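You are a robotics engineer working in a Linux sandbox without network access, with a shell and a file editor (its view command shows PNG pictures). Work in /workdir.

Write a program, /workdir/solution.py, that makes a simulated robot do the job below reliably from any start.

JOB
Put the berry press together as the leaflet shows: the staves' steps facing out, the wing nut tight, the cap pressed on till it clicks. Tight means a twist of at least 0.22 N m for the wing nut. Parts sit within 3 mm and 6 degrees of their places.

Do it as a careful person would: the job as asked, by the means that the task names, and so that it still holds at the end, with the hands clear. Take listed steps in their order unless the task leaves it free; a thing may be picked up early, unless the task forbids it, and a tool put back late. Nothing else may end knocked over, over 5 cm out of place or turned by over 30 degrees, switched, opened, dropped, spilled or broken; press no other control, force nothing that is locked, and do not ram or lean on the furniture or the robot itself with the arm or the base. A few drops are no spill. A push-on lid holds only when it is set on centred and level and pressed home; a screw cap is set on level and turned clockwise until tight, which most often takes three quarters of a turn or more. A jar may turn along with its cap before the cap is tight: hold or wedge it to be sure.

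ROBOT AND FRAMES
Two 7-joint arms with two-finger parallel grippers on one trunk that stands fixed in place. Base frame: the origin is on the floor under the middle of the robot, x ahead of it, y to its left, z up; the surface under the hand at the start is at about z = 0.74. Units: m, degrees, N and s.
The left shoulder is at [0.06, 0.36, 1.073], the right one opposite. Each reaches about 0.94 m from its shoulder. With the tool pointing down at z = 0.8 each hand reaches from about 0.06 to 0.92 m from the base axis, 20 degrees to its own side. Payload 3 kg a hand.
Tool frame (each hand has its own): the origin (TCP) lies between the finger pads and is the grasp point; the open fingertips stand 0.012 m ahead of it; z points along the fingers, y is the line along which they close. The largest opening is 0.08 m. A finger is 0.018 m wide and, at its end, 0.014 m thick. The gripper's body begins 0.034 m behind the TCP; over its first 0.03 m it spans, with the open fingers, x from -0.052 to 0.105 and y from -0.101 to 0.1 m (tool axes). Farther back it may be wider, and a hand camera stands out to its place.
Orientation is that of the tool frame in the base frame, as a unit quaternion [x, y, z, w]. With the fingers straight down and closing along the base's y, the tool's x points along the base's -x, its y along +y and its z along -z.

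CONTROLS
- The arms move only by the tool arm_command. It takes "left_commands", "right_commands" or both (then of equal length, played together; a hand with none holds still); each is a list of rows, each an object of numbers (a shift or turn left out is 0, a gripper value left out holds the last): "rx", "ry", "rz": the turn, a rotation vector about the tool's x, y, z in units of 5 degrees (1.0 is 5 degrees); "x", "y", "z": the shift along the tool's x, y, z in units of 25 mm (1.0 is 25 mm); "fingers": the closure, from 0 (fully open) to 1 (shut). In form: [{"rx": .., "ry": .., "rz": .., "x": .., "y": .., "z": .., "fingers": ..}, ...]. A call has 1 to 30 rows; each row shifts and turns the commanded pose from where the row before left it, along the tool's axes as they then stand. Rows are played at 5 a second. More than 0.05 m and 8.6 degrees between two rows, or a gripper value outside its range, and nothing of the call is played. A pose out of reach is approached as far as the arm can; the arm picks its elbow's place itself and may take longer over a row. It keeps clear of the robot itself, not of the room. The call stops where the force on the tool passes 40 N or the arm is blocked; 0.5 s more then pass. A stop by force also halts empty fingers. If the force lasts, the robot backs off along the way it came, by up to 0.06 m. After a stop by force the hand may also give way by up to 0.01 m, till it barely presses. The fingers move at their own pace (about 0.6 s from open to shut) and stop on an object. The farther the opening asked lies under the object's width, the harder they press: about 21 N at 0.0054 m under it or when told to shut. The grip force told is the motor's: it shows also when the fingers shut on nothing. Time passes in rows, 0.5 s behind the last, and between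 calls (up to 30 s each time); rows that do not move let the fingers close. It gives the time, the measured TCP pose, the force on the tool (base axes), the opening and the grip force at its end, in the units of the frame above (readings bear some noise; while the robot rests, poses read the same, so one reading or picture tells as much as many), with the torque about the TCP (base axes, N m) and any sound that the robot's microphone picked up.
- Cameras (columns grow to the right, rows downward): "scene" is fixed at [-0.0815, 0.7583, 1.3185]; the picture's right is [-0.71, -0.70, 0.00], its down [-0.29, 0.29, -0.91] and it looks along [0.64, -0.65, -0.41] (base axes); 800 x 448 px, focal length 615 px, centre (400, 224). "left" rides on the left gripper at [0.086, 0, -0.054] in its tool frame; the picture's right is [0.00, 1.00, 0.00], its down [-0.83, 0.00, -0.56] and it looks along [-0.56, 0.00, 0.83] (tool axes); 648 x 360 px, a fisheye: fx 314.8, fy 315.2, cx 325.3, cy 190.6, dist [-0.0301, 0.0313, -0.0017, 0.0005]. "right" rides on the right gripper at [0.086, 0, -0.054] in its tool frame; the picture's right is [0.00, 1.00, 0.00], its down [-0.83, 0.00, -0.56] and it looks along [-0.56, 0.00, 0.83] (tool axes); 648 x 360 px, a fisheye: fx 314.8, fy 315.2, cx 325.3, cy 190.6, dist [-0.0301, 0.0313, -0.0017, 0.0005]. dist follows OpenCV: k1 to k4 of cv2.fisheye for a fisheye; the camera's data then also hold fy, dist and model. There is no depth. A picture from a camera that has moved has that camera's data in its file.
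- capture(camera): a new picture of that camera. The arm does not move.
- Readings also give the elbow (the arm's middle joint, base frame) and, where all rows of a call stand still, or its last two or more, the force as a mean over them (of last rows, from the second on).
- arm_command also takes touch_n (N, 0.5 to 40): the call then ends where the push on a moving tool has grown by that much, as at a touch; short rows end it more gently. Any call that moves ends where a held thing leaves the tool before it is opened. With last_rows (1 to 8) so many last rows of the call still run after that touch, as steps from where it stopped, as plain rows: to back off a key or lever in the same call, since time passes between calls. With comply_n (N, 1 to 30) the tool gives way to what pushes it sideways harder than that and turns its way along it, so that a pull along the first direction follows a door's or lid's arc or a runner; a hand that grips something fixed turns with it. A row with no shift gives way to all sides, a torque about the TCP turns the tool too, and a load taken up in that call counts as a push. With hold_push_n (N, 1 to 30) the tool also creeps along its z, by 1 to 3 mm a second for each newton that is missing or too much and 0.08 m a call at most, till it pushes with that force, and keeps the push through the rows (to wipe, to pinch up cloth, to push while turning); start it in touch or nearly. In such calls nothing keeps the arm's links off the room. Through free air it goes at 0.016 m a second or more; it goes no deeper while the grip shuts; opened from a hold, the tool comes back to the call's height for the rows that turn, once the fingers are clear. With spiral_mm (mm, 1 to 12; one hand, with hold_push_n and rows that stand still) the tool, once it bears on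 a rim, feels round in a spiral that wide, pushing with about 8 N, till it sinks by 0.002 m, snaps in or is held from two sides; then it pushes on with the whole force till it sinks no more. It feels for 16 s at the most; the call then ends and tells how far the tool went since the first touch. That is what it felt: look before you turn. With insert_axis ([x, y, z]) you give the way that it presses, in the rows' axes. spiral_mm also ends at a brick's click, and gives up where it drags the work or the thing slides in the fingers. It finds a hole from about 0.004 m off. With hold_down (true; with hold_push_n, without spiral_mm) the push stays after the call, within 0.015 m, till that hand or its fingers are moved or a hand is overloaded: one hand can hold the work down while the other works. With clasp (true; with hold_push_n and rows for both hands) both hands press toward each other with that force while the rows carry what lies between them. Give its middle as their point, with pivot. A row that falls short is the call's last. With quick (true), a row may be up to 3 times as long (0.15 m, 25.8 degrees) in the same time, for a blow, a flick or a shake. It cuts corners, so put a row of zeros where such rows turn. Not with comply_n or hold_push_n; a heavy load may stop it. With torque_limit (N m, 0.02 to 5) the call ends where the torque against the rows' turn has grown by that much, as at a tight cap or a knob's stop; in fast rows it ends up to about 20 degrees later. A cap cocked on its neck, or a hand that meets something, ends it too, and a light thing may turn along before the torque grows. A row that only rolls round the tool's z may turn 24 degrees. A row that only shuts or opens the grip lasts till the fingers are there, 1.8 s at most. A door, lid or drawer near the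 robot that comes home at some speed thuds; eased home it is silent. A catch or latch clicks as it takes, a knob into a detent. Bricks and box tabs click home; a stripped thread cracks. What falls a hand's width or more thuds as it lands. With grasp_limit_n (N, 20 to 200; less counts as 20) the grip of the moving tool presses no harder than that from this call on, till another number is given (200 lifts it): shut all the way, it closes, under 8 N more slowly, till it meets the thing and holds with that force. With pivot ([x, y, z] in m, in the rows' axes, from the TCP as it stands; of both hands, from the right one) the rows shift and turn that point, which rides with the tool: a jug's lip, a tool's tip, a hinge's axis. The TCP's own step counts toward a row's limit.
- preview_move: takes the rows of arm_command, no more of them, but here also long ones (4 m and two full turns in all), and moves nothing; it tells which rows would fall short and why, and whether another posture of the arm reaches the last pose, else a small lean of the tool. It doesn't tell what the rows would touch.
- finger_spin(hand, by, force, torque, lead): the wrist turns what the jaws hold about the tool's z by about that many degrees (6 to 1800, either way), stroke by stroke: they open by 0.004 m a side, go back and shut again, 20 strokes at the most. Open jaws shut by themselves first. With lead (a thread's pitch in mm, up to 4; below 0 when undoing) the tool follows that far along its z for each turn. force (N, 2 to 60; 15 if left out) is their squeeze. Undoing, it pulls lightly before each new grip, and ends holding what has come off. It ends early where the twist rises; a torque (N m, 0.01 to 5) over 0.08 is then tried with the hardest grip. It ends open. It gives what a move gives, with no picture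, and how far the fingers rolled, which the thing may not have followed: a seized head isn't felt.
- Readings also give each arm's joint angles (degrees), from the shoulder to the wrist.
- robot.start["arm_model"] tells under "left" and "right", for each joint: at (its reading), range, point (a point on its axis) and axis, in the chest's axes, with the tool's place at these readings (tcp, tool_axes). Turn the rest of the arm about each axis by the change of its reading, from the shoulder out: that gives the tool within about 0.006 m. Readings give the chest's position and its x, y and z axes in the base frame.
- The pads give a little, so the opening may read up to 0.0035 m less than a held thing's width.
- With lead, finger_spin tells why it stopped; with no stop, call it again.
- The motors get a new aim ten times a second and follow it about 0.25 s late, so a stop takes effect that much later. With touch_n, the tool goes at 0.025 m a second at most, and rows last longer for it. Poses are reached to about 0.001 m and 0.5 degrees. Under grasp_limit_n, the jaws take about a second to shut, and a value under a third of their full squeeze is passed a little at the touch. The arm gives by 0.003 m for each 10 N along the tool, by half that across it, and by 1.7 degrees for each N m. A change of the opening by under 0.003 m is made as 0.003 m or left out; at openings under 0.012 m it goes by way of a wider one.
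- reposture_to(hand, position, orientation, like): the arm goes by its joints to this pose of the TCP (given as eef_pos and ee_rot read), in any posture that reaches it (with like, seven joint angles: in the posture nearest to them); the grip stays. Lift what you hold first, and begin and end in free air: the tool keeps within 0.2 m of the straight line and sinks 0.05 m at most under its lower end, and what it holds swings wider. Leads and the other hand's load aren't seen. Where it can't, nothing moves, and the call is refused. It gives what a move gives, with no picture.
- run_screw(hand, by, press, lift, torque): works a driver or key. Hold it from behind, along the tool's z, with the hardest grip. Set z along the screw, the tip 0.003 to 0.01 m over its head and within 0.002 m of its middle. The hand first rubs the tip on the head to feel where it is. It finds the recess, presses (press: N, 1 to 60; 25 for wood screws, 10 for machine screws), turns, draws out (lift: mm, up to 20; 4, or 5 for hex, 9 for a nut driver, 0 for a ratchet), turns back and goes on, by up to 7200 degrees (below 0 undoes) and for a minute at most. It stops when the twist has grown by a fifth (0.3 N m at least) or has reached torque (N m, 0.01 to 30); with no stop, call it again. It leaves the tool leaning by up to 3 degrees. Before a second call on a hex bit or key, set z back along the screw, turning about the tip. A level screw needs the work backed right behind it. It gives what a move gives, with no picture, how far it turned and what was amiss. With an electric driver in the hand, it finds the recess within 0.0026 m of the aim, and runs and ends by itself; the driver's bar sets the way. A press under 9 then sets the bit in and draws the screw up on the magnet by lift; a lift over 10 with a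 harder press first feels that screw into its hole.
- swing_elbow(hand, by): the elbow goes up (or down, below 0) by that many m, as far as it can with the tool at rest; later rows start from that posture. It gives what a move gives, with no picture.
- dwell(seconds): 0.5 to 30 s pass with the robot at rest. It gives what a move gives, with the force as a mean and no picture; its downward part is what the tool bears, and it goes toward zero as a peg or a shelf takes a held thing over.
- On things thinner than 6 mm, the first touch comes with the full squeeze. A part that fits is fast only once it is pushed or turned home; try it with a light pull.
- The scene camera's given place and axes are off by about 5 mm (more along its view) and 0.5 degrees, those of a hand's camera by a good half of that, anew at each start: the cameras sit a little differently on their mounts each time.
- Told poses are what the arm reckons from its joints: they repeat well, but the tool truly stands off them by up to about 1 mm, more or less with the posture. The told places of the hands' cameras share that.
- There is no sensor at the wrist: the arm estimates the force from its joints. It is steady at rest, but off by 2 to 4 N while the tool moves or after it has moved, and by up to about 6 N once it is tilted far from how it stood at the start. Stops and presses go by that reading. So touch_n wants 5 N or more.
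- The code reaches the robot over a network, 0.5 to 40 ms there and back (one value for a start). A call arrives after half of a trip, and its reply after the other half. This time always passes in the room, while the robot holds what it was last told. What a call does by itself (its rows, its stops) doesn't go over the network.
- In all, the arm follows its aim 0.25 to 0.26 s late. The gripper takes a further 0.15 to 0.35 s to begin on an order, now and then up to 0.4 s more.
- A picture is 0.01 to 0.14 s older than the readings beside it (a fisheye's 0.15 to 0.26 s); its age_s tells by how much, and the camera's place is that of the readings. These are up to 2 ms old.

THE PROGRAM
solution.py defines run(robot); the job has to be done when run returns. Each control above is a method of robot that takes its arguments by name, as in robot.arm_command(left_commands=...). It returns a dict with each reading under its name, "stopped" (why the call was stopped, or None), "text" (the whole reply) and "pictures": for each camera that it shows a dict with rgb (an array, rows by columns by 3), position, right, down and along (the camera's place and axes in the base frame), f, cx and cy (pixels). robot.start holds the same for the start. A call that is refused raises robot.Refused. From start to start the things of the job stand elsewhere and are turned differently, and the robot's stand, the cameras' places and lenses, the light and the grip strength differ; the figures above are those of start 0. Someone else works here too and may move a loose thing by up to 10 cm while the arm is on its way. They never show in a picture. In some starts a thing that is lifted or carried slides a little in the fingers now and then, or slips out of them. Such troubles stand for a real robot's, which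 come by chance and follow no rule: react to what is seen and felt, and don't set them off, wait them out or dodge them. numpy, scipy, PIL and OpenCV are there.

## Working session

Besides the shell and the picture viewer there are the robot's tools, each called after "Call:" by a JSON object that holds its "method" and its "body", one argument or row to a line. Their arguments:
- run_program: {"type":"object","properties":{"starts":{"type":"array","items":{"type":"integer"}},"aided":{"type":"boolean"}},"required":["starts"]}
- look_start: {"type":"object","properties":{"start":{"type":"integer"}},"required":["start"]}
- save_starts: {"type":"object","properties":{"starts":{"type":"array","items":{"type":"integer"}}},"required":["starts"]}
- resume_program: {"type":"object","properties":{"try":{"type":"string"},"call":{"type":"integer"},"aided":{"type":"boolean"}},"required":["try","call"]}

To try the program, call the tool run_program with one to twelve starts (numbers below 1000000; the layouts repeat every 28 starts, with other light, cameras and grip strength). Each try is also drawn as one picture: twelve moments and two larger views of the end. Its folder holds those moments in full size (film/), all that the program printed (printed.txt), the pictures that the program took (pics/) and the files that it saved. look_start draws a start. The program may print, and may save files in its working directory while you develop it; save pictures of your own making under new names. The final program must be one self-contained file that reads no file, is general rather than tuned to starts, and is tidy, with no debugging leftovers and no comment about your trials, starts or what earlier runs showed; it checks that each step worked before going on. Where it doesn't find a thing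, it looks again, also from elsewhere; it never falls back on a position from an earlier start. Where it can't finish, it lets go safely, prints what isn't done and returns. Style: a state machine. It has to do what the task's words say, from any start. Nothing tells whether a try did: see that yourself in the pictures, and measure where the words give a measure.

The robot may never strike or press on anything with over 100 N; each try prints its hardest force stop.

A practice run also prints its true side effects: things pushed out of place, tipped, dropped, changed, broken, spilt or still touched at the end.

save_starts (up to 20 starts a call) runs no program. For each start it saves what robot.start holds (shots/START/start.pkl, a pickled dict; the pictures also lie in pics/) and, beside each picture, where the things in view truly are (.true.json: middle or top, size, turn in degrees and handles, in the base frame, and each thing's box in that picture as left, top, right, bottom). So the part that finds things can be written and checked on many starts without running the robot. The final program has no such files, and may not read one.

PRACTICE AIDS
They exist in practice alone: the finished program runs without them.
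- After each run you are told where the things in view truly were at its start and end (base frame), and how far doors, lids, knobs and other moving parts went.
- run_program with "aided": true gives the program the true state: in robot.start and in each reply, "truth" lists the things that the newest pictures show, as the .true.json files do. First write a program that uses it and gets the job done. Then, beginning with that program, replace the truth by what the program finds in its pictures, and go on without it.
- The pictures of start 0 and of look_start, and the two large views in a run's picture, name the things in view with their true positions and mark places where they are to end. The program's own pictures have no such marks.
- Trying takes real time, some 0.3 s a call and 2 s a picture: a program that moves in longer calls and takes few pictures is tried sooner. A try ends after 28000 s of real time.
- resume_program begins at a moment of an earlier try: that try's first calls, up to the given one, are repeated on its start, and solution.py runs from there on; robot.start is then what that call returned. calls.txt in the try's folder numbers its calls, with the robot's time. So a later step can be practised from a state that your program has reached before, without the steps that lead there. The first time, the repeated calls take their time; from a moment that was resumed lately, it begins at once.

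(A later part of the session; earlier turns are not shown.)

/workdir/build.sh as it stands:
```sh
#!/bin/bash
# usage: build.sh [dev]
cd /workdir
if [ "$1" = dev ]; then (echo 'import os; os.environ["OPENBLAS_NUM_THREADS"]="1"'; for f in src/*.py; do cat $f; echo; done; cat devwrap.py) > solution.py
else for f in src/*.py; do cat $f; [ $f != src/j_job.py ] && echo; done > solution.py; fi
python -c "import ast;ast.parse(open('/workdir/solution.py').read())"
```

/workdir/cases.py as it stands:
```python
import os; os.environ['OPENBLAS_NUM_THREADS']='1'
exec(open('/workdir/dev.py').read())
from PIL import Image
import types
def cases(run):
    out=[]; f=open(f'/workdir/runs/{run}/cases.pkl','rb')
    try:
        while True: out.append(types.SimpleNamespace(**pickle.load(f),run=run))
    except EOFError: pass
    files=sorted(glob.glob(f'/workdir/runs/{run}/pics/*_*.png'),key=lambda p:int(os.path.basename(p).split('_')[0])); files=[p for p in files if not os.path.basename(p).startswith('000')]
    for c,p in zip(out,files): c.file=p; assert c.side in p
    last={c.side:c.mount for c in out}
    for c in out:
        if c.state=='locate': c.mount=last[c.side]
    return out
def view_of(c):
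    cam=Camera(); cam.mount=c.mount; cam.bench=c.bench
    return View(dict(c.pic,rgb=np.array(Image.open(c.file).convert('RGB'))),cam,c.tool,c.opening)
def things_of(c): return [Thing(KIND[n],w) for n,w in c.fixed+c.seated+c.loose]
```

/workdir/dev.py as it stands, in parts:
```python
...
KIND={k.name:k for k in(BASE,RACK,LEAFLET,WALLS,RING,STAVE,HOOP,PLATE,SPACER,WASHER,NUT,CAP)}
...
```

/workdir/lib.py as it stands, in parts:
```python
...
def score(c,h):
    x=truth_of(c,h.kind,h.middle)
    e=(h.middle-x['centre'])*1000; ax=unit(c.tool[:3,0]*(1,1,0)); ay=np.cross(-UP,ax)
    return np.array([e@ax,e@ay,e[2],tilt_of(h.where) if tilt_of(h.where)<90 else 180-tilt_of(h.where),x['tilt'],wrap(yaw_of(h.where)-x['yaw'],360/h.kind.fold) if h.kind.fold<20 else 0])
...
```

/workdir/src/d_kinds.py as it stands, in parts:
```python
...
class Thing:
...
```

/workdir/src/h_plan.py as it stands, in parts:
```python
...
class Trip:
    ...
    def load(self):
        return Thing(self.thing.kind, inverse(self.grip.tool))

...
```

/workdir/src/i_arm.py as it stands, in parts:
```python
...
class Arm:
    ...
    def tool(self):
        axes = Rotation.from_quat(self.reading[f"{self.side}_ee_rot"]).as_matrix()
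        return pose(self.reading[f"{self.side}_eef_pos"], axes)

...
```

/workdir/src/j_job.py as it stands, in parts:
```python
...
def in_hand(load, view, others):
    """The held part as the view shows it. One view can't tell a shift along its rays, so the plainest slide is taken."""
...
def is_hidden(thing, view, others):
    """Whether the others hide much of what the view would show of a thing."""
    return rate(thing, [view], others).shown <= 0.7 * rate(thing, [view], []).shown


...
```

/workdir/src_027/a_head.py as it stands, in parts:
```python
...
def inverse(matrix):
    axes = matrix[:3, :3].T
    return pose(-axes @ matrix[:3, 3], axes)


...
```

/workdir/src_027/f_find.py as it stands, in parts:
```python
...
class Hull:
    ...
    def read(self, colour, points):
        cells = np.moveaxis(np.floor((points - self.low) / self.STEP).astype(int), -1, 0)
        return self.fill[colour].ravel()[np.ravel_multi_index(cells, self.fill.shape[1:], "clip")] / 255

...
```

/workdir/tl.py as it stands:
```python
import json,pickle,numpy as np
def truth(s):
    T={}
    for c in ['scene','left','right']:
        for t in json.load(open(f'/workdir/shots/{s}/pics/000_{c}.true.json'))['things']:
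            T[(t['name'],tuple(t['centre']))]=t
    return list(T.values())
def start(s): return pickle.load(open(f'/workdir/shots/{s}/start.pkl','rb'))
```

```bash
cd /workdir; cat src/i_arm.py; cat devwrap.py sab.py; cat rec.py wont.py v8.py
```

```text
# ---------------------------------------------------------------- moving an arm

ROW_KEYS = ("x", "y", "z", "rx", "ry", "rz")
MOST_ROWS = 30
TOUCH_N = 8


class Mishap(Exception):
    """A step didn't go as planned."""


class Slip(Mishap):
    """The fingers lost what they held."""


class Arm:
    """One arm with its camera. Aim is the pose that it was last told to take."""

    def __init__(self, robot, side):
        self.robot, self.side, self.reading = robot, side, robot.start
        chest = pose(robot.start["chest position"], np.transpose(robot.start["chest axes"]))
        self.chain, self.camera = Chain(robot.start["arm_model"][side], chest), Camera()
        self.sign = np.sign(self.chain.shoulder[1])
        self.home = pose((0.36, 0.42 * self.sign, 1.12), DOWN)
        self.home_joints = self.chain.reach(self.home[None])[0][0]
        self.aim, self.holding = self.tool, False

    @property
    def tool(self):
        axes = Rotation.from_quat(self.reading[f"{self.side}_ee_rot"]).as_matrix()
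        return pose(self.reading[f"{self.side}_eef_pos"], axes)

    @property
    def joints(self):
        return np.array(self.reading[f"{self.side}_joint angles"])

    @property
    def opening(self):
        return self.reading[f"{self.side}_opening"]

    def look(self):
        picture = self.robot.capture(camera=self.side)["pictures"][self.side]
        return View(picture, self.camera, self.tool, self.opening)

    def play(self, poses, opening=None, rest=0, **stop_at):
        """Takes the tool through the poses and rests some rows. Returns whether it was stopped as asked."""
        rows = []
        for where in poses:
            for part_way in path_between(self.aim, where, step=0.049, degrees=8.4):
                step = inverse(self.aim) @ part_way
                shift, spin = step[:3, 3].round(4), Rotation.from_matrix(step[:3, :3]).as_rotvec(degrees=True).round(2)
                self.aim = self.aim @ twist(np.r_[shift, np.radians(spin)])
                rows.append(dict(zip(ROW_KEYS, np.r_[shift / (25 * MM), spin / 5].tolist())))
        rows += [{"x": 0.0} for _ in range(rest)]
        if opening is not None:
            rows[0]["fingers"] = float(1 - opening / FULL_OPENING)
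        aim = self.aim
        for first in range(0, len(rows), MOST_ROWS):
            self.aim = self.tool
            self.reading = self.robot.arm_command(**{f"{self.side}_commands": rows[first:first + MOST_ROWS]}, **stop_at)
            self.aim, why = self.tool, self.reading["stopped"]
            if why and "left the tool" in why:
                self.holding = False
                raise Slip("the part slipped out of the fingers")
            if why and not stop_at:
                raise Mishap(why)
            if why:
                return True
        if not stop_at and (norm(self.tool[:3, 3] - aim[:3, 3]) > 10 * MM or angle_between(self.tool, aim) > 4):
            raise Mishap("the arm fell short of its aim")
        self.aim = aim
        return False

    def set_fingers(self, opening):
        self.play([], opening, rest=1)
        self.holding = self.holding and opening == 0

    def settle(self):
        """After a stop the aim is known only roughly; a free tool shows where it is."""
        if norm(self.tool[:3, 3] - self.aim[:3, 3]) > MM or angle_between(self.tool, self.aim) > 0.5:
            self.aim = self.tool

    def travel(self, end, room, opening, load=None, over=0.0):
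        """Goes by a clear way to a place over the end pose; empty fingers take the opening once they are lifted."""
        self.settle()
        route = find_route(self.chain, self.joints, self.tool, end, room, max(opening, self.opening), load, over)
        if route is None:
            raise Mishap("there is no clear way")
        self.play(route[0], rest=2)
        self.settle()
        if load is None and abs(self.opening - opening) > 3 * MM:
            self.set_fingers(opening)

    def rise(self, height):
        self.play(path_between(self.aim, raised(self.aim, height), step=0.02), rest=2)

    def feel_down(self, end, step=0.02):
        """Lines up over the end pose and goes down to it or to a touch. Returns by how much it stopped short."""
        over = raised(end, max(0.0, self.aim[2, 3] - end[2, 3]))
        poses = np.concatenate([path_between(self.aim, over, step=0.01, degrees=3), over[None],
                                path_between(over, end, step=step)])
        self.play(poses, rest=2, touch_n=TOUCH_N)
        return self.tool[2, 3] - end[2, 3]

    def drag(self, shift):
        """Presses on what lies just under the fingertips, slides it along by the shift and lifts off."""
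        self.feel_down(raised(self.aim, -10 * MM), step=1.5 * MM)
        pressed = raised(self.aim, -1.5 * MM)
        self.play([pressed, *path_between(pressed, shifted(pressed, shift), step=6 * MM)], rest=1)
        self.back_off(0.0, 50 * MM)

    def back_off(self, inward, upward):
        """Draws the hand toward the shoulder and up, as far as nothing is in the way."""
        shift = inward * unit((self.chain.shoulder - self.aim[:3, 3]) * (1, 1, 0)) + upward * UP
        self.play(path_between(self.aim, shifted(self.aim, shift), step=0.02), rest=2, touch_n=2 * TOUCH_N)
        self.aim = self.tool

    def twist(self, poses, torque):
        """Rolls through the poses. Returns whether what the fingers hold stalled them, or they slid off it."""
        try:
            return self.play(poses, torque_limit=torque)
        except Slip:
            return True

    def park(self, room):
        """Goes home, clear of the bench, and brings the elbow back up."""
        if norm(self.tool[:3, 3] - self.home[:3, 3]) > 0.01:
            self.travel(self.home, room, FULL_OPENING)
        if abs(self.joints - self.home_joints).max() > 15:
            self.reading = self.robot.reposture_to(
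                hand=self.side, position=self.home[:3, 3].tolist(),
                orientation=Rotation.from_matrix(DOWN).as_quat().tolist(), like=self.home_joints.tolist())
            self.aim = self.home

    def within_reach(self, where):
        """The pose, drawn toward the shoulder as far as it has to be."""
        toward = unit((self.chain.shoulder - where[:3, 3]) * (1, 1, 0))
        poses = np.array([shifted(where, toward * way) for way in np.arange(0, 0.3, 0.02)])
        return poses[np.argmax(self.chain.strain(poses) < 4)]

    def yaw_near(self, yaw):
        """The upright tool's yaw, within half a turn of the given one."""
        return yaw + wrap(spin_between(pose(axes=DOWN), self.tool) - yaw)

    def middle_yaw(self, point):
        """The yaw of the tool at a point that leaves the wrist free to roll either way."""
        yaws = np.arange(-180, 180, 5)
        joints = self.chain.reach(np.array([pose(point, tool_axes(yaw)) for yaw in yaws]))[0]
        return yaws[abs(joints[:, 6] - self.chain.limits[6].mean()).argmin()]

# ---- development wrapper (not part of the final program)
import pickle as _pk, time as _tm, os as _os
np.set_printoptions(suppress=True, precision=1, linewidth=250)
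_NAME={RING:'socket ring',STAVE:'oak stave',HOOP:'top hoop',PLATE:'pressing plate',SPACER:'spacer block',WASHER:'thrust washer',NUT:'wing nut',CAP:'spindle cap'}
class _L: f=None; truth=[]; clock=0; n=0
def _log(*a): print(*a,file=_L.f,flush=True)
def _terr(t):
    c=[x for x in _L.truth if x['name']==_NAME.get(t.kind)]
    if not c: return '(no truth)'
    x=min(c,key=lambda x:norm(np.array(x['centre'])-t.middle)); e=(t.middle-x['centre'])*1000
    dy=wrap(yaw_of(t.where)-x['yaw'],360/t.kind.fold) if t.kind.fold<20 else 0
    return f"e{e} dy{dy:.0f} tilt{tilt_of(t.where):.0f}/{x['tilt']} true{np.array(x['centre'])*1000}"
class _Rec:
    def __init__(s,robot): s.r=robot; s.start=robot.start; s.Refused=robot.Refused; s.f=open('rec.pkl','wb'); s.keep('start',{},robot.start)
    def keep(s,name,kw,r):
        d=dict(r); d['pictures']={k:{a:b for a,b in p.items() if a!='rgb'} for k,p in r.get('pictures',{}).items()}; _pk.dump((name,kw,d),s.f); s.f.flush()
    def __getattr__(s,name):
        def call(**kw):
            _L.n+=1
            try: r=getattr(s.r,name)(**kw)
            except s.Refused as e: s.keep(name,kw,{'refused':str(e)}); raise
            s.keep(name,kw,r); _note(name,kw,r); return r
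        return call
def _note(name,kw,r):
    if name=='capture': _L.truth=r.get('truth') or []; _L.pic={a:b for a,b in r['pictures'][kw['camera']].items() if a!='rgb'}; return
    _L.clock=r['clock']; h=kw.get('hand') or ('left' if 'left_commands' in kw else 'right')
    if r['stopped'] or r.get('heard'):
        _log('    #',_L.n,(r['stopped'] or '').split(':',1)[-1][:45],r.get('heard',''),np.array(r[h+'_eef_pos'])*1000,'F',r[h+'_wrist_force'],'T',r[h+'_torque'],'op',r[h+'_opening'])
_in_hand,_is_seated=in_hand,is_seated
def in_hand(load,view,others):
    h=_in_hand(load,view,others); x=Thing(load.kind,view.tool@load.where); F=turn('z',yaw_of(view.tool))
    c=[t for t in _L.truth if t['name']==_NAME.get(load.kind)]; msg=''
    if c:
        t=min(c,key=lambda t:norm(np.array(t['centre'])-x.middle)); tr=(t['centre']-x.middle)@F*1000; e=(h.middle-t['centre'])@F*1000
        dy=wrap(yaw_of(h.where)-t['yaw'],360/h.kind.fold) if h.kind.fold<20 else 0; tt=min(t['tilt'],180-t['tilt'])
        msg=f"true slide{tr} tilt{tt}/{tilt_of(x.where):.0f} err{e} dy{dy:.0f}"+(' SLIDE' if norm(tr)>3.2 or abs(tt-tilt_of(x.where))>3 else '')+(' ERR' if norm(e)>3.2 else '')
    _log(f'    #{_L.n} {_L.state[:3]} in_hand a{h.agreement:.2f} seen{(h.middle-x.middle)@F*1000} {angle_between(h.where,x.where):.0f}',msg); return h
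def is_seated(thing,views,others):
    r=_is_seated(thing,views,others); s=best_fit([thing],views,others,IN_SEAT)
    _log(f'    #{_L.n} seated {thing.kind.name} {bool(r)} a{s.agreement:.2f} sh{s.shown:.2f} d{(s.middle-thing.middle)*1000} {angle_between(s.where,thing.where):.1f}',_terr(thing)); return r
_look=Arm.look
def look(a):
    v=_look(a); J=_L.job; p=J.trip; S=lambda x:[(t.kind.name,t.where) for t in x]
    _pk.dump(dict(n=_L.n,side=a.side,state=_L.state,mount=a.camera.mount,bench=a.camera.bench,tool=a.tool,opening=a.opening,fixed=S(J.fixed),seated=S(J.seated),loose=S(J.loose),truth=_L.truth,pic=_L.pic,
        trip=p and dict(kind=p.thing.kind.name,where=p.thing.where,hold=p.grip.tool,target=p.target,pick=p.pick,on_press=bool(p.goal and p.goal.on_press),width=p.grip.width)),_L.cases); _L.cases.flush(); return v
Arm.look=look
def _wrap(name):
    f=getattr(Job,name)
    def g(J):
        t0=_tm.process_time(); _L.job=J; _L.state=name
        try: r=f(J)
        except Exception as e: _log(f'{name} #{_L.n} t{_L.clock} FAILED {type(e).__name__} {e}'); raise
        finally:
            if name in('take_stock','choose'): _pk.dump([[(t.kind.name,t.where) for t in x] for x in(J.fixed,J.seated,J.loose)],open(f'world_{_L.n:03d}.pkl','wb'))
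        p=J.trip; x=''
        if name=='choose' and r.__name__=='approach':
            g=p.grip; x=f"{p.thing.kind.name}{' DRAG' if not p.goal else '' if p.goal.on_press else ' STAGE'} {p.thing.middle*1000} {p.arm.side} w{g.width*1000:.0f} l{180-tilt_of(g.tool):.0f} z{g.tool[2,3]*1000:.0f} c{p.cost:.1f} cpu{_tm.process_time()-t0:.1f}"
        if name=='approach': x=_terr(p.thing)+f' h{(J.arm.tool[2,3]-p.pick[2,3])*1000:.0f}'
        if name=='pick': x=f'op{J.arm.opening*1000:.1f}'
        if name=='take_stock': x=' '.join(f'{t.kind.name[:4]}:{t.agreement:.2f}'+('' if t.on_bench and t.upright else f'({t.middle*1000} tilt{tilt_of(t.where):.0f})') for t in J.loose)
        if name=='locate': x=f'{J.base.where[:3,3]*1000} {yaw_of(J.base.where):.1f} a{J.base.agreement:.2f} leaf{(J.fixed[1].where[:3,3]-J.base.where[:3,3])*1000}'
        if name in('turn_nut','straddle_nut'): x=_terr(J.seated[-1])+f' stalled{J.stalled} {r.__name__}'
        if x or name in('survey','drag','recover','try_again','finish','press_cap'): _log(('' if name=='choose' else '  ')+f'{name} #{_L.n} t{_L.clock}',x)
        return r
    g.__name__=name; setattr(Job,name,g)
for _n in 'locate survey take_stock choose approach drag pick carry line_up insert try_again let_go check straddle_nut turn_nut press_cap recover put_back finish'.split(): _wrap(_n)
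def run(robot):
    _L.f=open('log.txt','w'); _L.cases=open('cases.pkl','wb'); t=_tm.time()
    Job(_Rec(robot)).run(); _log('real',round(_tm.time()-t),'cpu',round(_tm.process_time()),'clock',_L.clock)

# ---- sabotage: drop parts on purpose
_carry=Job.carry
def carry(J):
    p=J.trip; k=p.thing.kind; _L.sab=getattr(_L,'sab',None) or dict(rng=np.random.default_rng(int(J.robot.start['left_eef_pos'][0]*1e4)+SEED),done={})
    S=_L.sab; key=(k.name,len(J.seated))
    if key not in S['done'] and p.thing.upright:
        S['done'][key]=1
        if S['rng'].random()<CHANCE.get(k,0):
            a=J.arm; r=find_route(a.chain,a.joints,a.tool,p.over_target,J.room,p.grip.width,p.load)[0]
            n=int(S['rng'].integers(2,4)) if S['rng'].random()>LATE else int(S['rng'].integers(4,len(r)-1))
            rows=[]; aim=a.aim; r=r[:n+3]
            for i,w in enumerate(r):
                st=inverse(aim)@w; aim=w; rows.append(dict(zip(ROW_KEYS,np.r_[st[:3,3]/.025,Rotation.from_matrix(st[:3,:3]).as_rotvec(degrees=True)/5].tolist())))
            rows[n-1]['fingers']=float(1-min(p.grip.width+.012,.08)/.08)
            for i in range(0,len(rows),30): a.reading=J.robot.arm_command(**{a.side+'_commands':rows[i:i+30]})
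            a.aim=a.tool; a.holding=False; _log('  SABOTAGE',k.name,n,a.tool[:3,3]*1000,a.reading.get('heard')); raise Slip('sabotage')
    return _carry(J)
Job.carry=carry
import pickle,sys,numpy as np
from scipy.spatial.transform import Rotation
def rec(run):
    out=[]; f=open(f'/workdir/runs/{run}/rec.pkl','rb')
    try:
        while True: out.append(pickle.load(f))
    except EOFError: return out
if __name__=='__main__':
    np.set_printoptions(suppress=True,precision=1,linewidth=250)
    R=rec(sys.argv[1])
    for n in range(int(sys.argv[2]),int(sys.argv[3])+1):
        name,kw,r=R[n]
        if name=='capture':
            t=[(x['centre'],x['yaw'],x['tilt']) for x in r.get('truth') or [] if len(sys.argv)>4 and sys.argv[4] in x['name']]; print(n,'capture',t); continue
        if 'refused' in r: print(n,r); continue
        h=kw.get('hand') or ('left' if 'left_commands' in kw else 'right'); rows=kw.get(h+'_commands',[])
        M=Rotation.from_quat(r[h+'_ee_rot']).as_matrix()
        print(n,h[0],r['clock'],len(rows),{k:v for k,v in kw.items() if k in('touch_n','torque_limit')},rows[0].get('fingers','') if rows else name,np.array(r[h+'_eef_pos'])*1000,f'yaw{np.degrees(np.arctan2(-M[1,0],-M[0,0])):.0f} lean{np.degrees(np.arccos(-M[2,2])):.1f}','op',r[h+'_opening'],'F',r[h+'_wrist_force'],'Tz',r[h+'_torque'][2],np.array(r[h+'_joint angles']).astype(int),(r['stopped'] or '')[:70],r.get('heard',''))
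import sys
for r in sys.argv[1:]:
    L=open(f'runs/{r}/log.txt').read().split('\n')
    for i,l in enumerate(L):
        if "won't go" in l:
            j=max(k for k in range(i) if L[k].startswith('choose')); print(r); print('\n'.join(x[:150] for x in L[j:j+7]))
exec(open('lib.py').read())
ims=[]
for a in sys.argv[1:]:
    r,ns=a.split(':'); C={c.n:c for c in cases(r)}
    for n in ns.split(','):
        c=C[int(n)]; v=view_of(c); k=KIND[c.trip['kind']]; O=things_of(c)
        L=Thing(k,inverse(c.trip['hold'])); h=in_hand(L,v,O); x=Thing(k,c.tool@L.where)
        print(r,n,c.state,f'a{h.agreement:.2f} sh{h.shown:.2f} ev{h.evidence:.0f}',rate(x,[v],O).agreement)
        im=draw(v,[h],O,zoom=2); p=(v.project(h.middle)*2).astype(int); y0=int(np.clip(p[1]-260,0,720-440)); x0=int(np.clip(p[0]-200,0,1296-400))
        raw=cv2.resize(v.image.clip(0,255).astype(np.uint8),None,fx=2,fy=2,interpolation=cv2.INTER_CUBIC)
        ims.append(np.vstack([raw[y0:y0+440,x0:x0+400],im[y0:y0+440,x0:x0+400]]))
Image.fromarray(np.hstack(ims)).save('o.png')
```

```bash
cd /workdir; ls runs | tail -20; python wont.py 028_start43 028_start45 028_start46 028_start48 028_start51 | cut -c1-170; grep -l DRAG runs/*/log.txt; cat lib.py t20.py t21.py
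```

```text
024_start38
024_start50
025_start38
026_start28
026_start38
026_start42
026_start44
026_start50
027_start31
027_start33
027_start35
027_start37
027_start39
027_start41
028_start43
028_start45
028_start46
028_start47
028_start48
028_start51
028_start43
choose #517 t1134.7 stave [405.   48.8 757.1] right w8 l45 z92 c9.4 cpu1.5
  approach #520 t1157.0 e[0.9 0.6 0.1] dy0 tilt90/90 true[406.  49. 757.] h115
  pick #522 t1164.2 op6.9
    #525 lin in_hand a0.85 seen[-0.2 -0.2 -0.3] 2 true slide[-0.2 -0.5 -1.2] tilt2/0 err[-0.   0.2  0.9] dy0
    #527 ins in_hand a0.70 seen[-0.2  1.6  4.5] 6 true slide[-0.2 -1.2 -0.8] tilt0/1 err[0.1 2.8 5.3] dy-6 ERR
    # 528  the force on the tool changed by as much as   [715.3  12.6 892.1] F [-0.7, 0.9, -1.2] T [-0.07, -0.26, 0.17] op 0.0069
  try_again #529 t1182.1 
028_start43
choose #675 t1468.6 stave [ 434.1 -153.5  757.1] left w8 l45 z92 c11.3 cpu1.1
  approach #678 t1493.5 e[-1.7 -0.3  0.1] dy-1 tilt90/90 true[ 435. -152.  757.] h115
  pick #680 t1500.8 op6.9
    #682 lin in_hand a0.81 seen[-0.3 -1.5 -0.1] 5 true slide[-1.7 -1.1 -0.8] tilt1/0 err[ 1.3 -0.3  0.7] dy4
    # 685  the force on the tool changed by as much as   [641.3  11.  890.3] F [-0.4, -0.4, -1.4] T [0.07, -0.18, -0.04] op 0.0069
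  try_again #686 t1516.7 
    #687 lin in_hand a0.85 seen[-0.1  0.2 -0.3] 0 true slide[-0.3  0.2 -0.8] tilt1/0 err[ 0.2 -0.1  0.5] dy5
028_start45
choose #55 t131.6 stave [807.2  44.3 787.5] left w34 l0 z92 c3.5 cpu2.2
  approach #60 t146.3 e[ 0.9 -1.8  0.5] dy1 tilt0/0 true[806.  44. 787.] h75
  pick #62 t152.7 op33.9
    #64 lin in_hand a0.46 seen[0.2 0.9 0.5] 4 true slide[ 1.3  4.2 -0.7] tilt6/0 err[-1.1 -3.3  1.2] dy4 SLIDE ERR
    # 67  the force on the tool changed by as much as   [683.5 -53.3 890.6] F [-0.1, -2.4, 1.3] T [0.33, -0.05, 0.27] op 0.0335
  try_again #68 t164.1 
    #69 lin in_hand a0.56 seen[-0.5  1.2  0.4] 4 true slide[ 0.6  2.8 -1. ] tilt4/0 err[-1.1 -1.6  1.5] dy4 SLIDE
028_start46
choose #677 t1462.6 stave [405.8 198.1 757.1] right w8 l45 z92 c8.2 cpu1.4
  approach #680 t1485.1 e[ 1.1 -0.5  0.1] dy-0 tilt90/90 true[406. 199. 757.] h115
  pick #682 t1492.3 op6.9
    #685 lin in_hand a0.84 seen[0.4 0.8 0.3] 1 true slide[ 0.5  0.8 -1.4] tilt1/0 err[-0.1  0.1  1.7] dy1
    #687 ins in_hand a0.80 seen[-0.4 -0.6  4.7] 6 true slide[ 1.2  0.6 -1.2] tilt0/1 err[-1.6 -1.2  6. ] dy7 ERR
    # 688  the force on the tool changed by as much as   [ 645.  -138.3  892.2] F [-2.0, -1.0, 0.2] T [-0.03, 0.03, 0.11] op 0.0069
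  try_again #689 t1514.3 
028_start48
choose #539 t1132.9 stave [500.8 373.6 757.1] left w8 l45 z92 c7.9 cpu0.8
  approach #544 t1159.6 e[-0.4 -1.5  0.1] dy-0 tilt90/90 true[501. 373. 757.] h115
  pick #546 t1166.8 op7.0
    #548 lin in_hand a0.90 seen[-0.  -0.6  1.1] 1 true slide[-0.4 -0.4 -0.8] tilt1/0 err[ 0.4 -0.2  1.9] dy-1
    #550 ins in_hand a0.81 seen[-0.2  0.9  3.1] 5 true slide[-0.7 -0.3 -0.6] tilt1/1 err[0.5 1.2 3.7] dy-6 ERR
    # 551  the force on the tool changed by as much as   [643.6 -12.4 891.2] F [-0.9, -0.8, -0.1] T [0.07, -0.13, 0.09] op 0.007
  try_again #552 t1180.5 
028_start51
choose #223 t462.3 stave [ 531.  -110.8  757.1] right w8 l60 z85 c10.1 cpu1.6
  approach #226 t488.2 e[ 0.  -0.7  0.1] dy0 tilt90/90 true[ 531. -110.  757.] h114
  pick #228 t495.4 op9.9
    #230 lin in_hand a0.65 seen[ 0.5 -2.3  0.4] 3 true slide[ 0.4 -3.  -0.6] tilt2/0 err[0.1 0.6 1. ] dy-4
    #232 ins in_hand a0.79 seen[ 0.1 -0.5  0.1] 1 true slide[-0.2 -0.8 -0.3] tilt1/0 err[0.3 0.3 0.4] dy-2
    # 233  the force on the tool changed by as much as   [735.9  49.8 881.8] F [0.6, 1.4, 3.1] T [-0.29, 0.09, -0.07] op 0.0099
  try_again #234 t509.7 
runs/028_start47/log.txt
exec(open('/workdir/cases.py').read())
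import tl
np.set_printoptions(precision=1)
def truth_of(c,kind,near): return min([x for x in c.truth if x['name']==NAME[kind]],key=lambda x:norm(np.array(x['centre'])-near))
def true_thing(c,kind,near):
    x=truth_of(c,kind,near); R=turn('z',x['yaw'])
    return Thing(kind,pose(np.array(x['centre'])-R@kind.shape.middle,R))
def held_cases(runs,most=2):
    out=[]
    for run_ in runs:
        key=None
        for c in cases(run_):
            if c.state in('line_up','insert') and c.trip and c.trip['on_press']:
                k=tuple(c.trip['pick'][:3,3])
                if k!=key: key=k; hold=c.trip['hold']; cnt=0
                cnt+=1
                if cnt<=most: c.hold=hold; c.kind=KIND[c.trip['kind']]; c.v=view_of(c); c.others=things_of(c); out.append(c)
    return out
def score(c,h):
    x=truth_of(c,h.kind,h.middle)
    e=(h.middle-x['centre'])*1000; ax=unit(c.tool[:3,0]*(1,1,0)); ay=np.cross(-UP,ax)
    return np.array([e@ax,e@ay,e[2],tilt_of(h.where) if tilt_of(h.where)<90 else 180-tilt_of(h.where),x['tilt'],wrap(yaw_of(h.where)-x['yaw'],360/h.kind.fold) if h.kind.fold<20 else 0])
def groups(A):
    G=[]
    for k,c in enumerate(A):
        if c.state in('locate','survey'):
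            if k and A[k-1].state==c.state and len(G[-1])<18: G[-1].append(c)
            else: G.append([c])
    return G
def why_route(chain, joints, start, end, room, opening, load=None, over=0.0, slack=0.0):
    winding=chain.winding(joints,start,end); roll=joints[6]
    columns = [column(start, np.arange(0, 0.25, 0.008)), column(end, np.arange(over, 0.25, 0.008))]
    gaps = [room.clearance(poses, opening, load, OVER_LOOSE) for poses in columns]; out=[]
    for wanted in (18 * MM, 7 * MM):
        first, last = (poses[np.argmax(gap >= wanted + 2 * MM)] for poses, gap in zip(columns, gaps))
        up, down = path_between(start, first, step=0.03), path_between(last, end, step=0.03)
        for across in arcs(first, last, winding):
            g=room.clearance(across, opening, load, OVER_LOOSE)
            if g.min()<wanted: out.append(f'gap{g.min()*1000:.0f}@{g.argmin()/len(g):.1f}'); continue
            postures, misses = (v[0] for v in chain.follow(joints[None], np.concatenate([up, across, down])[None])); s=chain.slack(postures)
            J=chain.forward(postures)[1]; links=np.linspace(J[:,3],J[:,4],5).reshape(-1,3)
            out.append(f'miss{misses.max()*1000:.0f} slack{s.min():.0f}@{s.argmin()/len(s):.1f}{postures[s.argmin()].astype(int) if s.min()<slack else ""} arm{room.tree.query(links)[0].min()*1000:.0f}/{(links[:,2].min()-TABLE_Z)*1000:.0f}')
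    print('  w',winding,roll,'rises',(first[2,3]-start[2,3])*1000,(last[2,3]-end[2,3])*1000,len(out),'; '.join(out[:3]+out[8:11]+out[-2:]))
exec(open('lib.py').read())
import collections
runs=sys.argv[1:]; R=[]
for r in runs:
  key=None; cnt=0
  for c in cases(r):
    if c.state not in('line_up','insert','let_go') or not c.trip or not c.trip['on_press']: continue
    k=tuple(c.trip['pick'][:3,3]); cnt=cnt+1 if k==key else 0; key=k
    if cnt>6 or (r.endswith('41') and 260<c.n<1030): continue
    v=view_of(c); kind=KIND[c.trip['kind']]; O=things_of(c); L=Thing(kind,inverse(c.trip['hold'])); x=Thing(kind,c.tool@L.where)
    s1=rate(x,[v],O).shown; s0=rate(x,[v],[]).shown
    frame = flat_pose(*v.tool[:3, 3], yaw_of(v.tool)); local = inverse(frame) @ v.tool @ L.where
    def fitted(sideways=(0,), downward=(0,), swings=(0,), skews=(0,)):
        slides = [pose((x * MM, 0, -z * MM), turn("y", swing) @ turn("z", skew)) for x, z, swing, skew in itertools.product(sideways, downward, swings, skews)]
        return best_fit([Thing(kind, frame @ slide @ local) for slide in slides], [v], O, IN_HAND, frame)
    a=fitted(); b=fitted(downward=(-4,0,4,8,12),skews=(-8,0,8) if kind is STAVE else (0,)); d=fitted(swings=(-24,-18,-12,-6,6,12,18,24))
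    try: R.append((r,c.n,c.state,kind.name,s1/max(s0,1e-6),[(h.agreement,h.evidence,score(c,h)) for h in (a,b,d)]))
    except ValueError: pass
pickle.dump(R,open(f't20_{runs[0]}.pkl','wb'))
import pickle,glob,numpy as np,collections
np.set_printoptions(suppress=True,precision=1,linewidth=200)
R=sum((pickle.load(open(f,'rb')) for f in glob.glob('t20_*.pkl')),[]); print(len(R))
G=collections.defaultdict(list)
for r in R: G[r[3],r[2]].append(r)
for k,v in sorted(G.items()):
    ok=[r for r in v if r[4]>.65]
    if ok: E=np.array([r[5][0][2] for r in ok]); print(k,len(v),len(ok),'ratio',np.percentile([r[4] for r in v],[0,25,50]).round(2).tolist(),'a',np.percentile([r[5][0][0] for r in ok],[0,50]).round(2).tolist(),'mean',E[:,:3].mean(0),'sd',E[:,:3].std(0))
for r in R:
    (a,ea,sa),(b,eb,sb),(d,ed,sd)=r[5]
    if r[4]>.65 and (max(eb,ed)>1.25*max(ea,0)+15 or sa[4]>4): print(r[:4],f'{r[4]:.2f}',*[f'a{a:.2f} e{e:.0f} {s}' for a,e,s in r[5]])
print(np.histogram([r[4] for r in R if r[3]=='stave'],np.arange(0,1.11,.1))[0])
```

```bash
cd /workdir; awk '/^choose #517/,/won.t go/' runs/028_start43/log.txt | cut -c1-140; awk '/^choose #675/,/won.t go/' runs/028_start43/log.txt | cut -c1-140 | head -30; python v8.py 028_start43:525,527,682 028_start46:687
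```

```text
choose #517 t1134.7 stave [405.   48.8 757.1] right w8 l45 z92 c9.4 cpu1.5
  approach #520 t1157.0 e[0.9 0.6 0.1] dy0 tilt90/90 true[406.  49. 757.] h115
  pick #522 t1164.2 op6.9
    #525 lin in_hand a0.85 seen[-0.2 -0.2 -0.3] 2 true slide[-0.2 -0.5 -1.2] tilt2/0 err[-0.   0.2  0.9] dy0
    #527 ins in_hand a0.70 seen[-0.2  1.6  4.5] 6 true slide[-0.2 -1.2 -0.8] tilt0/1 err[0.1 2.8 5.3] dy-6 ERR
    # 528  the force on the tool changed by as much as   [715.3  12.6 892.1] F [-0.7, 0.9, -1.2] T [-0.07, -0.26, 0.17] op 0.0069
  try_again #529 t1182.1 
    #530 lin in_hand a0.84 seen[-0.3  0.1 -0.3] 1 true slide[-0.3 -2.7 -5.8] tilt1/0 err[0.  2.8 5.5] dy-6 SLIDE ERR
    #532 ins in_hand a0.85 seen[-0.4  0.3 -0. ] 1 true slide[-0.5 -2.6 -5. ] tilt1/1 err[0.1 2.9 5. ] dy-6 SLIDE ERR
    # 533  the force on the tool changed by as much as   [715.3  11.2 892.1] F [-0.3, 1.2, -1.3] T [-0.13, -0.07, 0.18] op 0.0069
  try_again #534 t1189.3 
    #535 lin in_hand a0.85 seen[ 0.1 -0.3 -4.2] 1 true slide[ 0.  -2.7 -5. ] tilt1/1 err[0.  2.4 0.9] dy-6 SLIDE
    #537 ins in_hand a0.85 seen[0.  0.2 3.8] 0 true slide[ 0.  -2.4 -1.6] tilt1/0 err[0.  2.6 5.3] dy-6 ERR
    # 538  the force on the tool changed by as much as   [714.3  12.1 891.9] F [1.0, 1.1, -2.4] T [-0.1, -0.02, 0.34] op 0.0069
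  try_again #539 t1196.8 
    #540 lin in_hand a0.85 seen[ 0.  -0.1  4. ] 0 true slide[-0.2 -2.8 -4.9] tilt1/0 err[0.2 2.7 9. ] dy-6 SLIDE ERR
    # 543  the force on the tool changed by as much as   [715.7  13.8 891.8] F [1.1, 1.1, -0.7] T [-0.17, -0.21, 0.32] op 0.0069
  try_again #544 t1203.9 
    #545 lin in_hand a0.84 seen[ 0.  -0.1 -0. ] 0 true slide[-0.  -2.7 -9.3] tilt1/0 err[0.  2.7 9.3] dy-6 SLIDE ERR
    #547 ins in_hand a0.87 seen[ 0. -0. -4.] 0 true slide[-0.9 -2.5 -8.6] tilt1/0 err[0.9 2.4 4.6] dy-6 SLIDE ERR
    # 548  the force on the tool changed by as much as   [716.6  10.3 891.4] F [1.3, 2.0, -1.7] T [-0.17, 0.0, 0.13] op 0.0069
  try_again #549 t1211.1 
    #550 lin in_hand a0.81 seen[0. 0. 4.] 0 true slide[-0.6 -2.8 -4.7] tilt1/0 err[0.6 2.8 8.7] dy-6 SLIDE ERR
    #552 ins in_hand a0.85 seen[ 0.2  0.1 -4.2] 0 true slide[-0.5 -2.7 -8.6] tilt0/0 err[0.7 2.8 4.4] dy-6 SLIDE ERR
    # 553  the force on the tool changed by as much as   [714.2  11.6 891.7] F [-1.1, 0.5, -1.6] T [0.18, -0.23, 0.27] op 0.0069
  try_again #554 t1218.5 
    #555 lin in_hand a0.88 seen[ 0.  -0.2  0. ] 0 true slide[-0.5 -2.7 -4. ] tilt1/0 err[0.5 2.5 4. ] dy-6 SLIDE ERR
    #557 ins in_hand a0.85 seen[ 0.2 -0.1  0.1] 0 true slide[-0.  -2.6 -4.7] tilt1/0 err[0.2 2.5 4.8] dy-6 SLIDE ERR
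    # 558  the force on the tool changed by as much as   [713.4  10.3 891.8] F [-0.2, 1.4, -0.3] T [-0.19, -0.11, 0.2] op 0.0069
  try_again #559 t1225.9 
    #560 lin in_hand a0.86 seen[ 0.1 -0.1 -0. ] 0 true slide[-0.5 -3.  -4.7] tilt1/1 err[0.6 2.9 4.7] dy-6 SLIDE ERR
    # 563  the force on the tool changed by as much as   [717.5  15.3 891.7] F [-0.8, 1.3, -2.6] T [-0.07, -0.24, 0.0] op 0.0069
try_again #564 t1233.1 FAILED Mishap the stave won't go in
choose #675 t1468.6 stave [ 434.1 -153.5  757.1] left w8 l45 z92 c11.3 cpu1.1
  approach #678 t1493.5 e[-1.7 -0.3  0.1] dy-1 tilt90/90 true[ 435. -152.  757.] h115
  pick #680 t1500.8 op6.9
    #682 lin in_hand a0.81 seen[-0.3 -1.5 -0.1] 5 true slide[-1.7 -1.1 -0.8] tilt1/0 err[ 1.3 -0.3  0.7] dy4
    # 685  the force on the tool changed by as much as   [641.3  11.  890.3] F [-0.4, -0.4, -1.4] T [0.07, -0.18, -0.04] op 0.0069
  try_again #686 t1516.7 
    #687 lin in_hand a0.85 seen[-0.1  0.2 -0.3] 0 true slide[-0.3  0.2 -0.8] tilt1/0 err[ 0.2 -0.1  0.5] dy5
    #689 ins in_hand a0.87 seen[-0.2  0.4 -0.5] 0 true slide[-0.6  0.9 -0.9] tilt0/0 err[ 0.3 -0.5  0.4] dy5
    # 690  the force on the tool changed by as much as   [640.8  10.2 891.9] F [0.2, 1.3, -1.2] T [0.07, -0.29, -0.04] op 0.0069
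  try_again #691 t1524.4 
    #692 lin in_hand a0.89 seen[-0.4  0.2 -0.8] 0 true slide[-0.5  1.  -0.7] tilt0/1 err[ 0.2 -0.8 -0.1] dy5
    #694 ins in_hand a0.75 seen[-0.3  0.2 -0.4] 0 true slide[-0.7  0.9 -0.4] tilt0/1 err[ 0.4 -0.6  0. ] dy5
    # 695  the force on the tool changed by as much as   [641.1  11.8 890. ] F [0.3, 1.7, 1.1] T [0.02, -0.03, -0.13] op 0.0069
  try_again #696 t1532.1 
    #697 lin in_hand a0.83 seen[-0.   0.2  0.1] 1 true slide[-1.   0.3 -0.4] tilt0/0 err[ 1.  -0.2  0.5] dy5
    # 700  the force on the tool changed by as much as   [641.8   9.6 891.7] F [1.4, 0.2, -2.2] T [0.11, -0.06, -0.21] op 0.0069
  try_again #701 t1539.6 
    #702 lin in_hand a0.87 seen[-0.5  0.2 -0.4] 1 true slide[-1.1  0.4 -0.8] tilt1/1 err[ 0.6 -0.2  0.4] dy5
    # 705  the force on the tool changed by as much as   [640.9  10.9 890.1] F [-0.6, 0.6, -0.2] T [0.13, -0.13, 0.07] op 0.0069
  try_again #706 t1547.2 
    #707 lin in_hand a0.81 seen[-0.4  0.4 -0.5] 1 true slide[-0.6  0.3 -0.8] tilt1/1 err[0.2 0.  0.3] dy4
    # 710  the force on the tool changed by as much as   [641.9  11.8 890.1] F [-0.3, 0.0, 0.2] T [0.3, -0.09, 0.04] op 0.0069
  try_again #711 t1554.6 
    #712 lin in_hand a0.87 seen[ 0.   0.2 -0.4] 0 true slide[-0.9  0.4 -0.6] tilt0/0 err[ 0.9 -0.2  0.2] dy5
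    # 715  the force on the tool changed by as much as   [639.2  13.  890.3] F [1.3, -0.7, -1.3] T [0.13, 0.02, -0.07] op 0.0069
  try_again #716 t1562.2 
    #717 lin in_hand a0.85 seen[-0.3  0.2 -0.3] 0 true slide[-0.9  0.5 -1.1] tilt1/1 err[ 0.6 -0.4  0.8] dy4
    # 720  the force on the tool changed by as much as   [642.6   9.4 891.9] F [2.1, 0.0, -0.7] T [0.18, 0.03, -0.2] op 0.0069
try_again #721 t1569.5 FAILED Mishap the stave won't go in
028_start43 525 line_up a0.85 sh0.94 ev379 0.530067147931377
028_start43 527 insert a0.70 sh0.67 ev289 0.4991210325200832
028_start43 682 line_up a0.81 sh0.94 ev473 0.5779953732514016
028_start46 687 insert a0.80 sh0.59 ev349 0.3123722785412477
```

View /workdir/o.png

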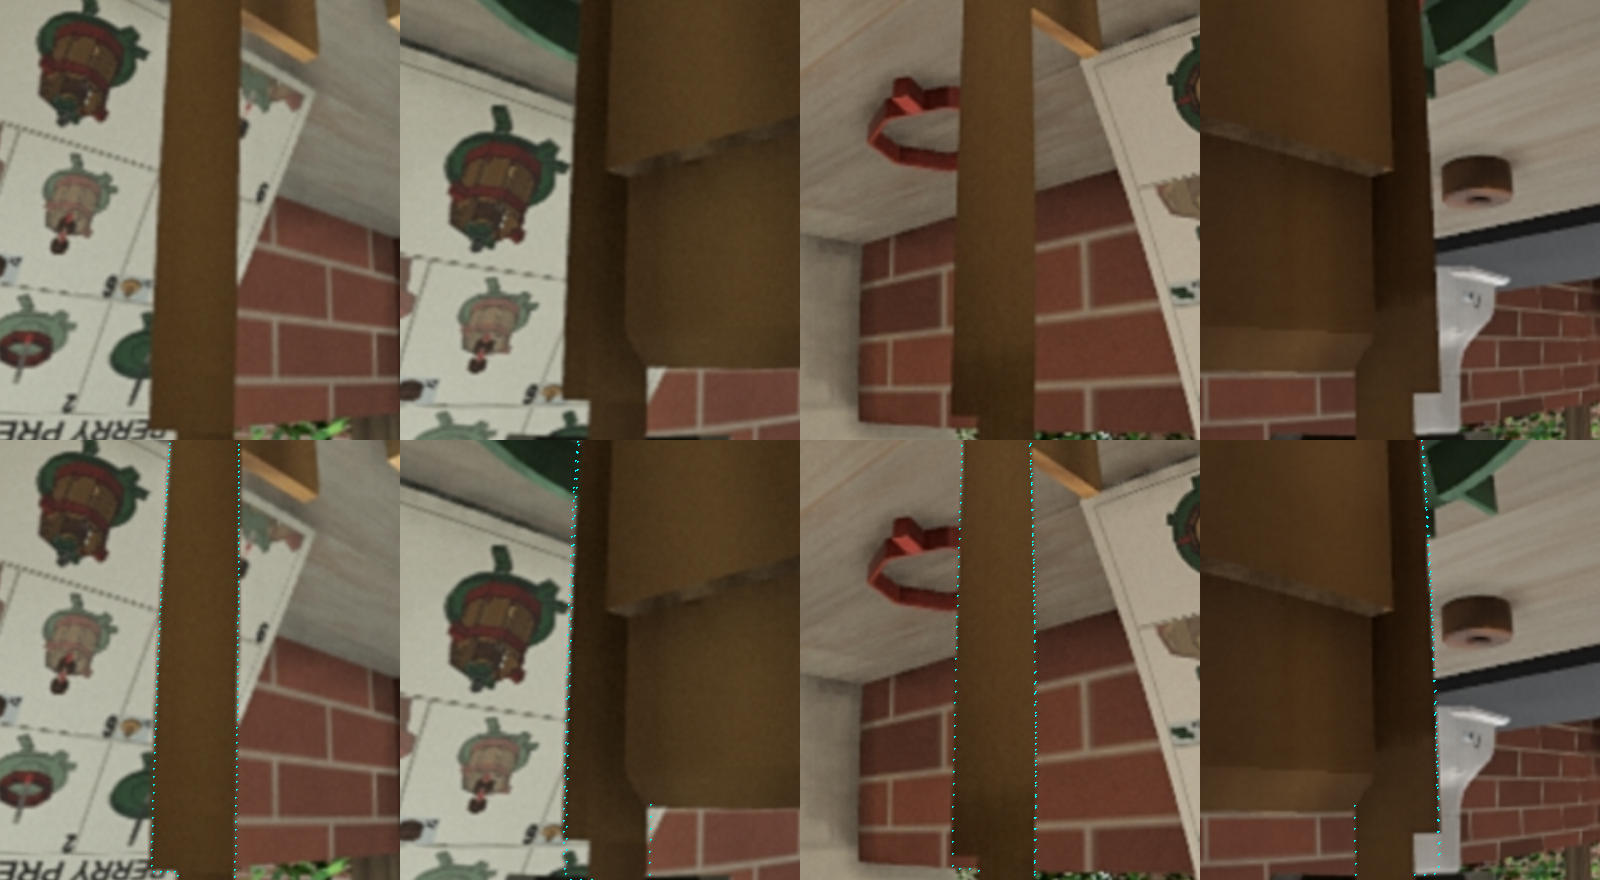

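```bash
cd /workdir; cat cases.py; cp -r src src_028; cat > t26.py <<'E'
exec(open('lib.py').read())
import collections
# benchmark of in_hand on recorded cases: python t26.py TAG RUN...
tag=sys.argv[1]; R=[]
for r in sys.argv[2:]:
  key=None; cnt=0
  for c in cases(r):
    if c.state not in('line_up','insert') or not c.trip or not c.trip['on_press']: continue
    k=tuple(c.trip['pick'][:3,3]); cnt=cnt+1 if k==key else 0; key=k
    if cnt==0: hold=c.trip['hold']
    if cnt>2: continue
    kind=KIND[c.trip['kind']]
    v=view_of(c); O=things_of(c); L=Thing(kind,inverse(hold)); x=Thing(kind,c.tool@L.where)
    if is_hidden(x,v,O): continue
    h=in_hand(L,v,O)
    try: R.append((r,c.n,c.state,kind.name,round(c.trip['width']*1000),h.agreement,score(c,h),score(c,x)))
    except ValueError: pass
pickle.dump(R,open(f't26_{tag}.pkl','wb'))
E
cat > t27.py <<'E'
import pickle,sys,glob,numpy as np,collections
np.set_printoptions(suppress=True,precision=1,linewidth=200)
R=sum((pickle.load(open(f,'rb')) for f in glob.glob(f't26_{sys.argv[1]}_*.pkl')),[]); G=collections.defaultdict(list)
for r in R: G[r[3],r[4]].append(r)
for k,v in sorted(G.items()):
    E=np.array([r[6] for r in v]); print(k,len(v),'a',np.percentile([r[5] for r in v],[0,50]).round(2).tolist(),'mean',E[:,:3].mean(0),'sd',E[:,[0,1,2,5]].std(0))
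for r in R:
    e=r[6]
    if r[3]=='stave' and (np.hypot(e[0],e[1])>2.2 or abs(e[2])>3 or abs(e[5])>3.2): print(r[:3],r[4],f'a{r[5]:.2f}',e,'expected',r[7])
E
export OPENBLAS_NUM_THREADS=1; ./build.sh
time (python t26.py old_a 028_start43 028_start45 028_start46 027_start37 027_start31 & python t26.py old_b 028_start47 028_start48 028_start51 027_start39 027_start33; wait); python t27.py old
```

```text
import os; os.environ['OPENBLAS_NUM_THREADS']='1'
exec(open('/workdir/dev.py').read())
from PIL import Image
import types
def cases(run):
    out=[]; f=open(f'/workdir/runs/{run}/cases.pkl','rb')
    try:
        while True: out.append(types.SimpleNamespace(**pickle.load(f),run=run))
    except EOFError: pass
    files=sorted(glob.glob(f'/workdir/runs/{run}/pics/*_*.png'),key=lambda p:int(os.path.basename(p).split('_')[0])); files=[p for p in files if not os.path.basename(p).startswith('000')]
    for c,p in zip(out,files): c.file=p; assert c.side in p
    last={c.side:c.mount for c in out}
    for c in out:
        if c.state=='locate': c.mount=last[c.side]
    return out
def view_of(c):
    cam=Camera(); cam.mount=c.mount; cam.bench=c.bench
    return View(dict(c.pic,rgb=np.array(Image.open(c.file).convert('RGB'))),cam,c.tool,c.opening)
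def things_of(c): return [Thing(KIND[n],w) for n,w in c.fixed+c.seated+c.loose]
('cap', 22) 18 a [0.69, 0.76] mean [-0.6  0.2  1.4] sd [0.8 0.8 0.8 0. ]
('pressing plate', 32) 20 a [0.72, 0.8] mean [-0.1 -0.   1.2] sd [0.9 0.8 0.7 0. ]
('socket ring', 18) 20 a [0.71, 0.81] mean [-1.  -0.2  1.3] sd [0.5 0.7 0.5 0.5]
('spacer', 48) 40 a [0.66, 0.73] mean [-0.1  0.   0.2] sd [0.9 0.8 0.4 0. ]
('stave', 8) 34 a [0.56, 0.84] mean [ 0.2 -0.2  1.7] sd [1.5 0.9 1.4 3.1]
('stave', 34) 102 a [0.46, 0.77] mean [-0.5  0.2  0.8] sd [0.6 0.9 0.7 0.7]
('top hoop', 14) 20 a [0.53, 0.73] mean [-0.9 -0.1  0.3] sd [0.7 0.5 1.3 0.4]
('washer', 38) 18 a [0.78, 0.82] mean [-0.2  0.3  1.5] sd [0.9 0.8 0.4 0. ]
('wing nut', 32) 16 a [0.54, 0.71] mean [-0.3  0.4  0.5] sd [1.  0.6 1.  0.6]
('wing nut', 68) 2 a [0.69, 0.69] mean [-1.1  0.3  0.8] sd [0.2 0.1 0.1 0. ]
('028_start43', 527, 'insert') 8 a0.70 [ 0.1 -2.8  5.3  0.8  0.  -6.3] expected [ 0.2 -1.2  0.8  1.4  0.  -0.3]
('028_start43', 530, 'line_up') 8 a0.80 [ 0.5 -2.6  1.6  0.2  1.  -6.1] expected [ 0.5 -1.   1.3  0.8  1.  -0.7]
('028_start43', 682, 'line_up') 8 a0.81 [1.3 0.3 0.7 0.8 1.  4.4] expected [ 1.7 -1.1  0.8  0.1  1.  -1. ]
('028_start43', 687, 'line_up') 8 a0.81 [0.3 0.  0.5 0.2 1.  5.4] expected [ 0.6 -1.2  0.9  0.6  1.  -0.3]
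('028_start45', 64, 'line_up') 34 a0.46 [-1.1  3.3  1.2  0.3  6.   3.6] expected [-1.2  4.2  0.7  0.2  6.   0. ]
('028_start45', 69, 'line_up') 34 a0.56 [-1.1  1.6  1.5  0.6  4.   3.9] expected [-0.6  2.8  1.   0.1  4.   0.2]
('028_start46', 687, 'insert') 8 a0.80 [-1.6  1.2  6.   1.   0.   7. ] expected [-1.2  0.6  1.2  1.   0.   0.9]
('028_start48', 550, 'insert') 8 a0.81 [ 0.5 -1.2  3.7  0.5  1.  -5.6] expected [ 0.7 -0.3  0.6  0.6  1.  -0.9]
('028_start48', 553, 'line_up') 8 a0.87 [ 1.1 -1.7  3.   0.8  1.  -5.5] expected [ 0.6 -0.9  0.4  0.7  1.  -1.1]
('028_start51', 230, 'line_up') 8 a0.65 [ 0.1 -0.6  1.   1.   2.  -3.9] expected [-0.4 -3.   0.6  0.3  2.  -1.1]
('028_start51', 232, 'insert') 8 a0.73 [ 7.9 -1.2  3.9 12.8  1.  -3.9] expected [-0.2 -3.1 -0.1  0.7  1.  -0.4]
('027_start39', 182, 'line_up') 8 a0.87 [-0.8  0.   1.3  0.4  0.   4.4] expected [-0.8 -0.2 -0.6  0.2  0.   0.7]
real	0m40.332s
user	1m18.045s
sys	0m0.740s
```

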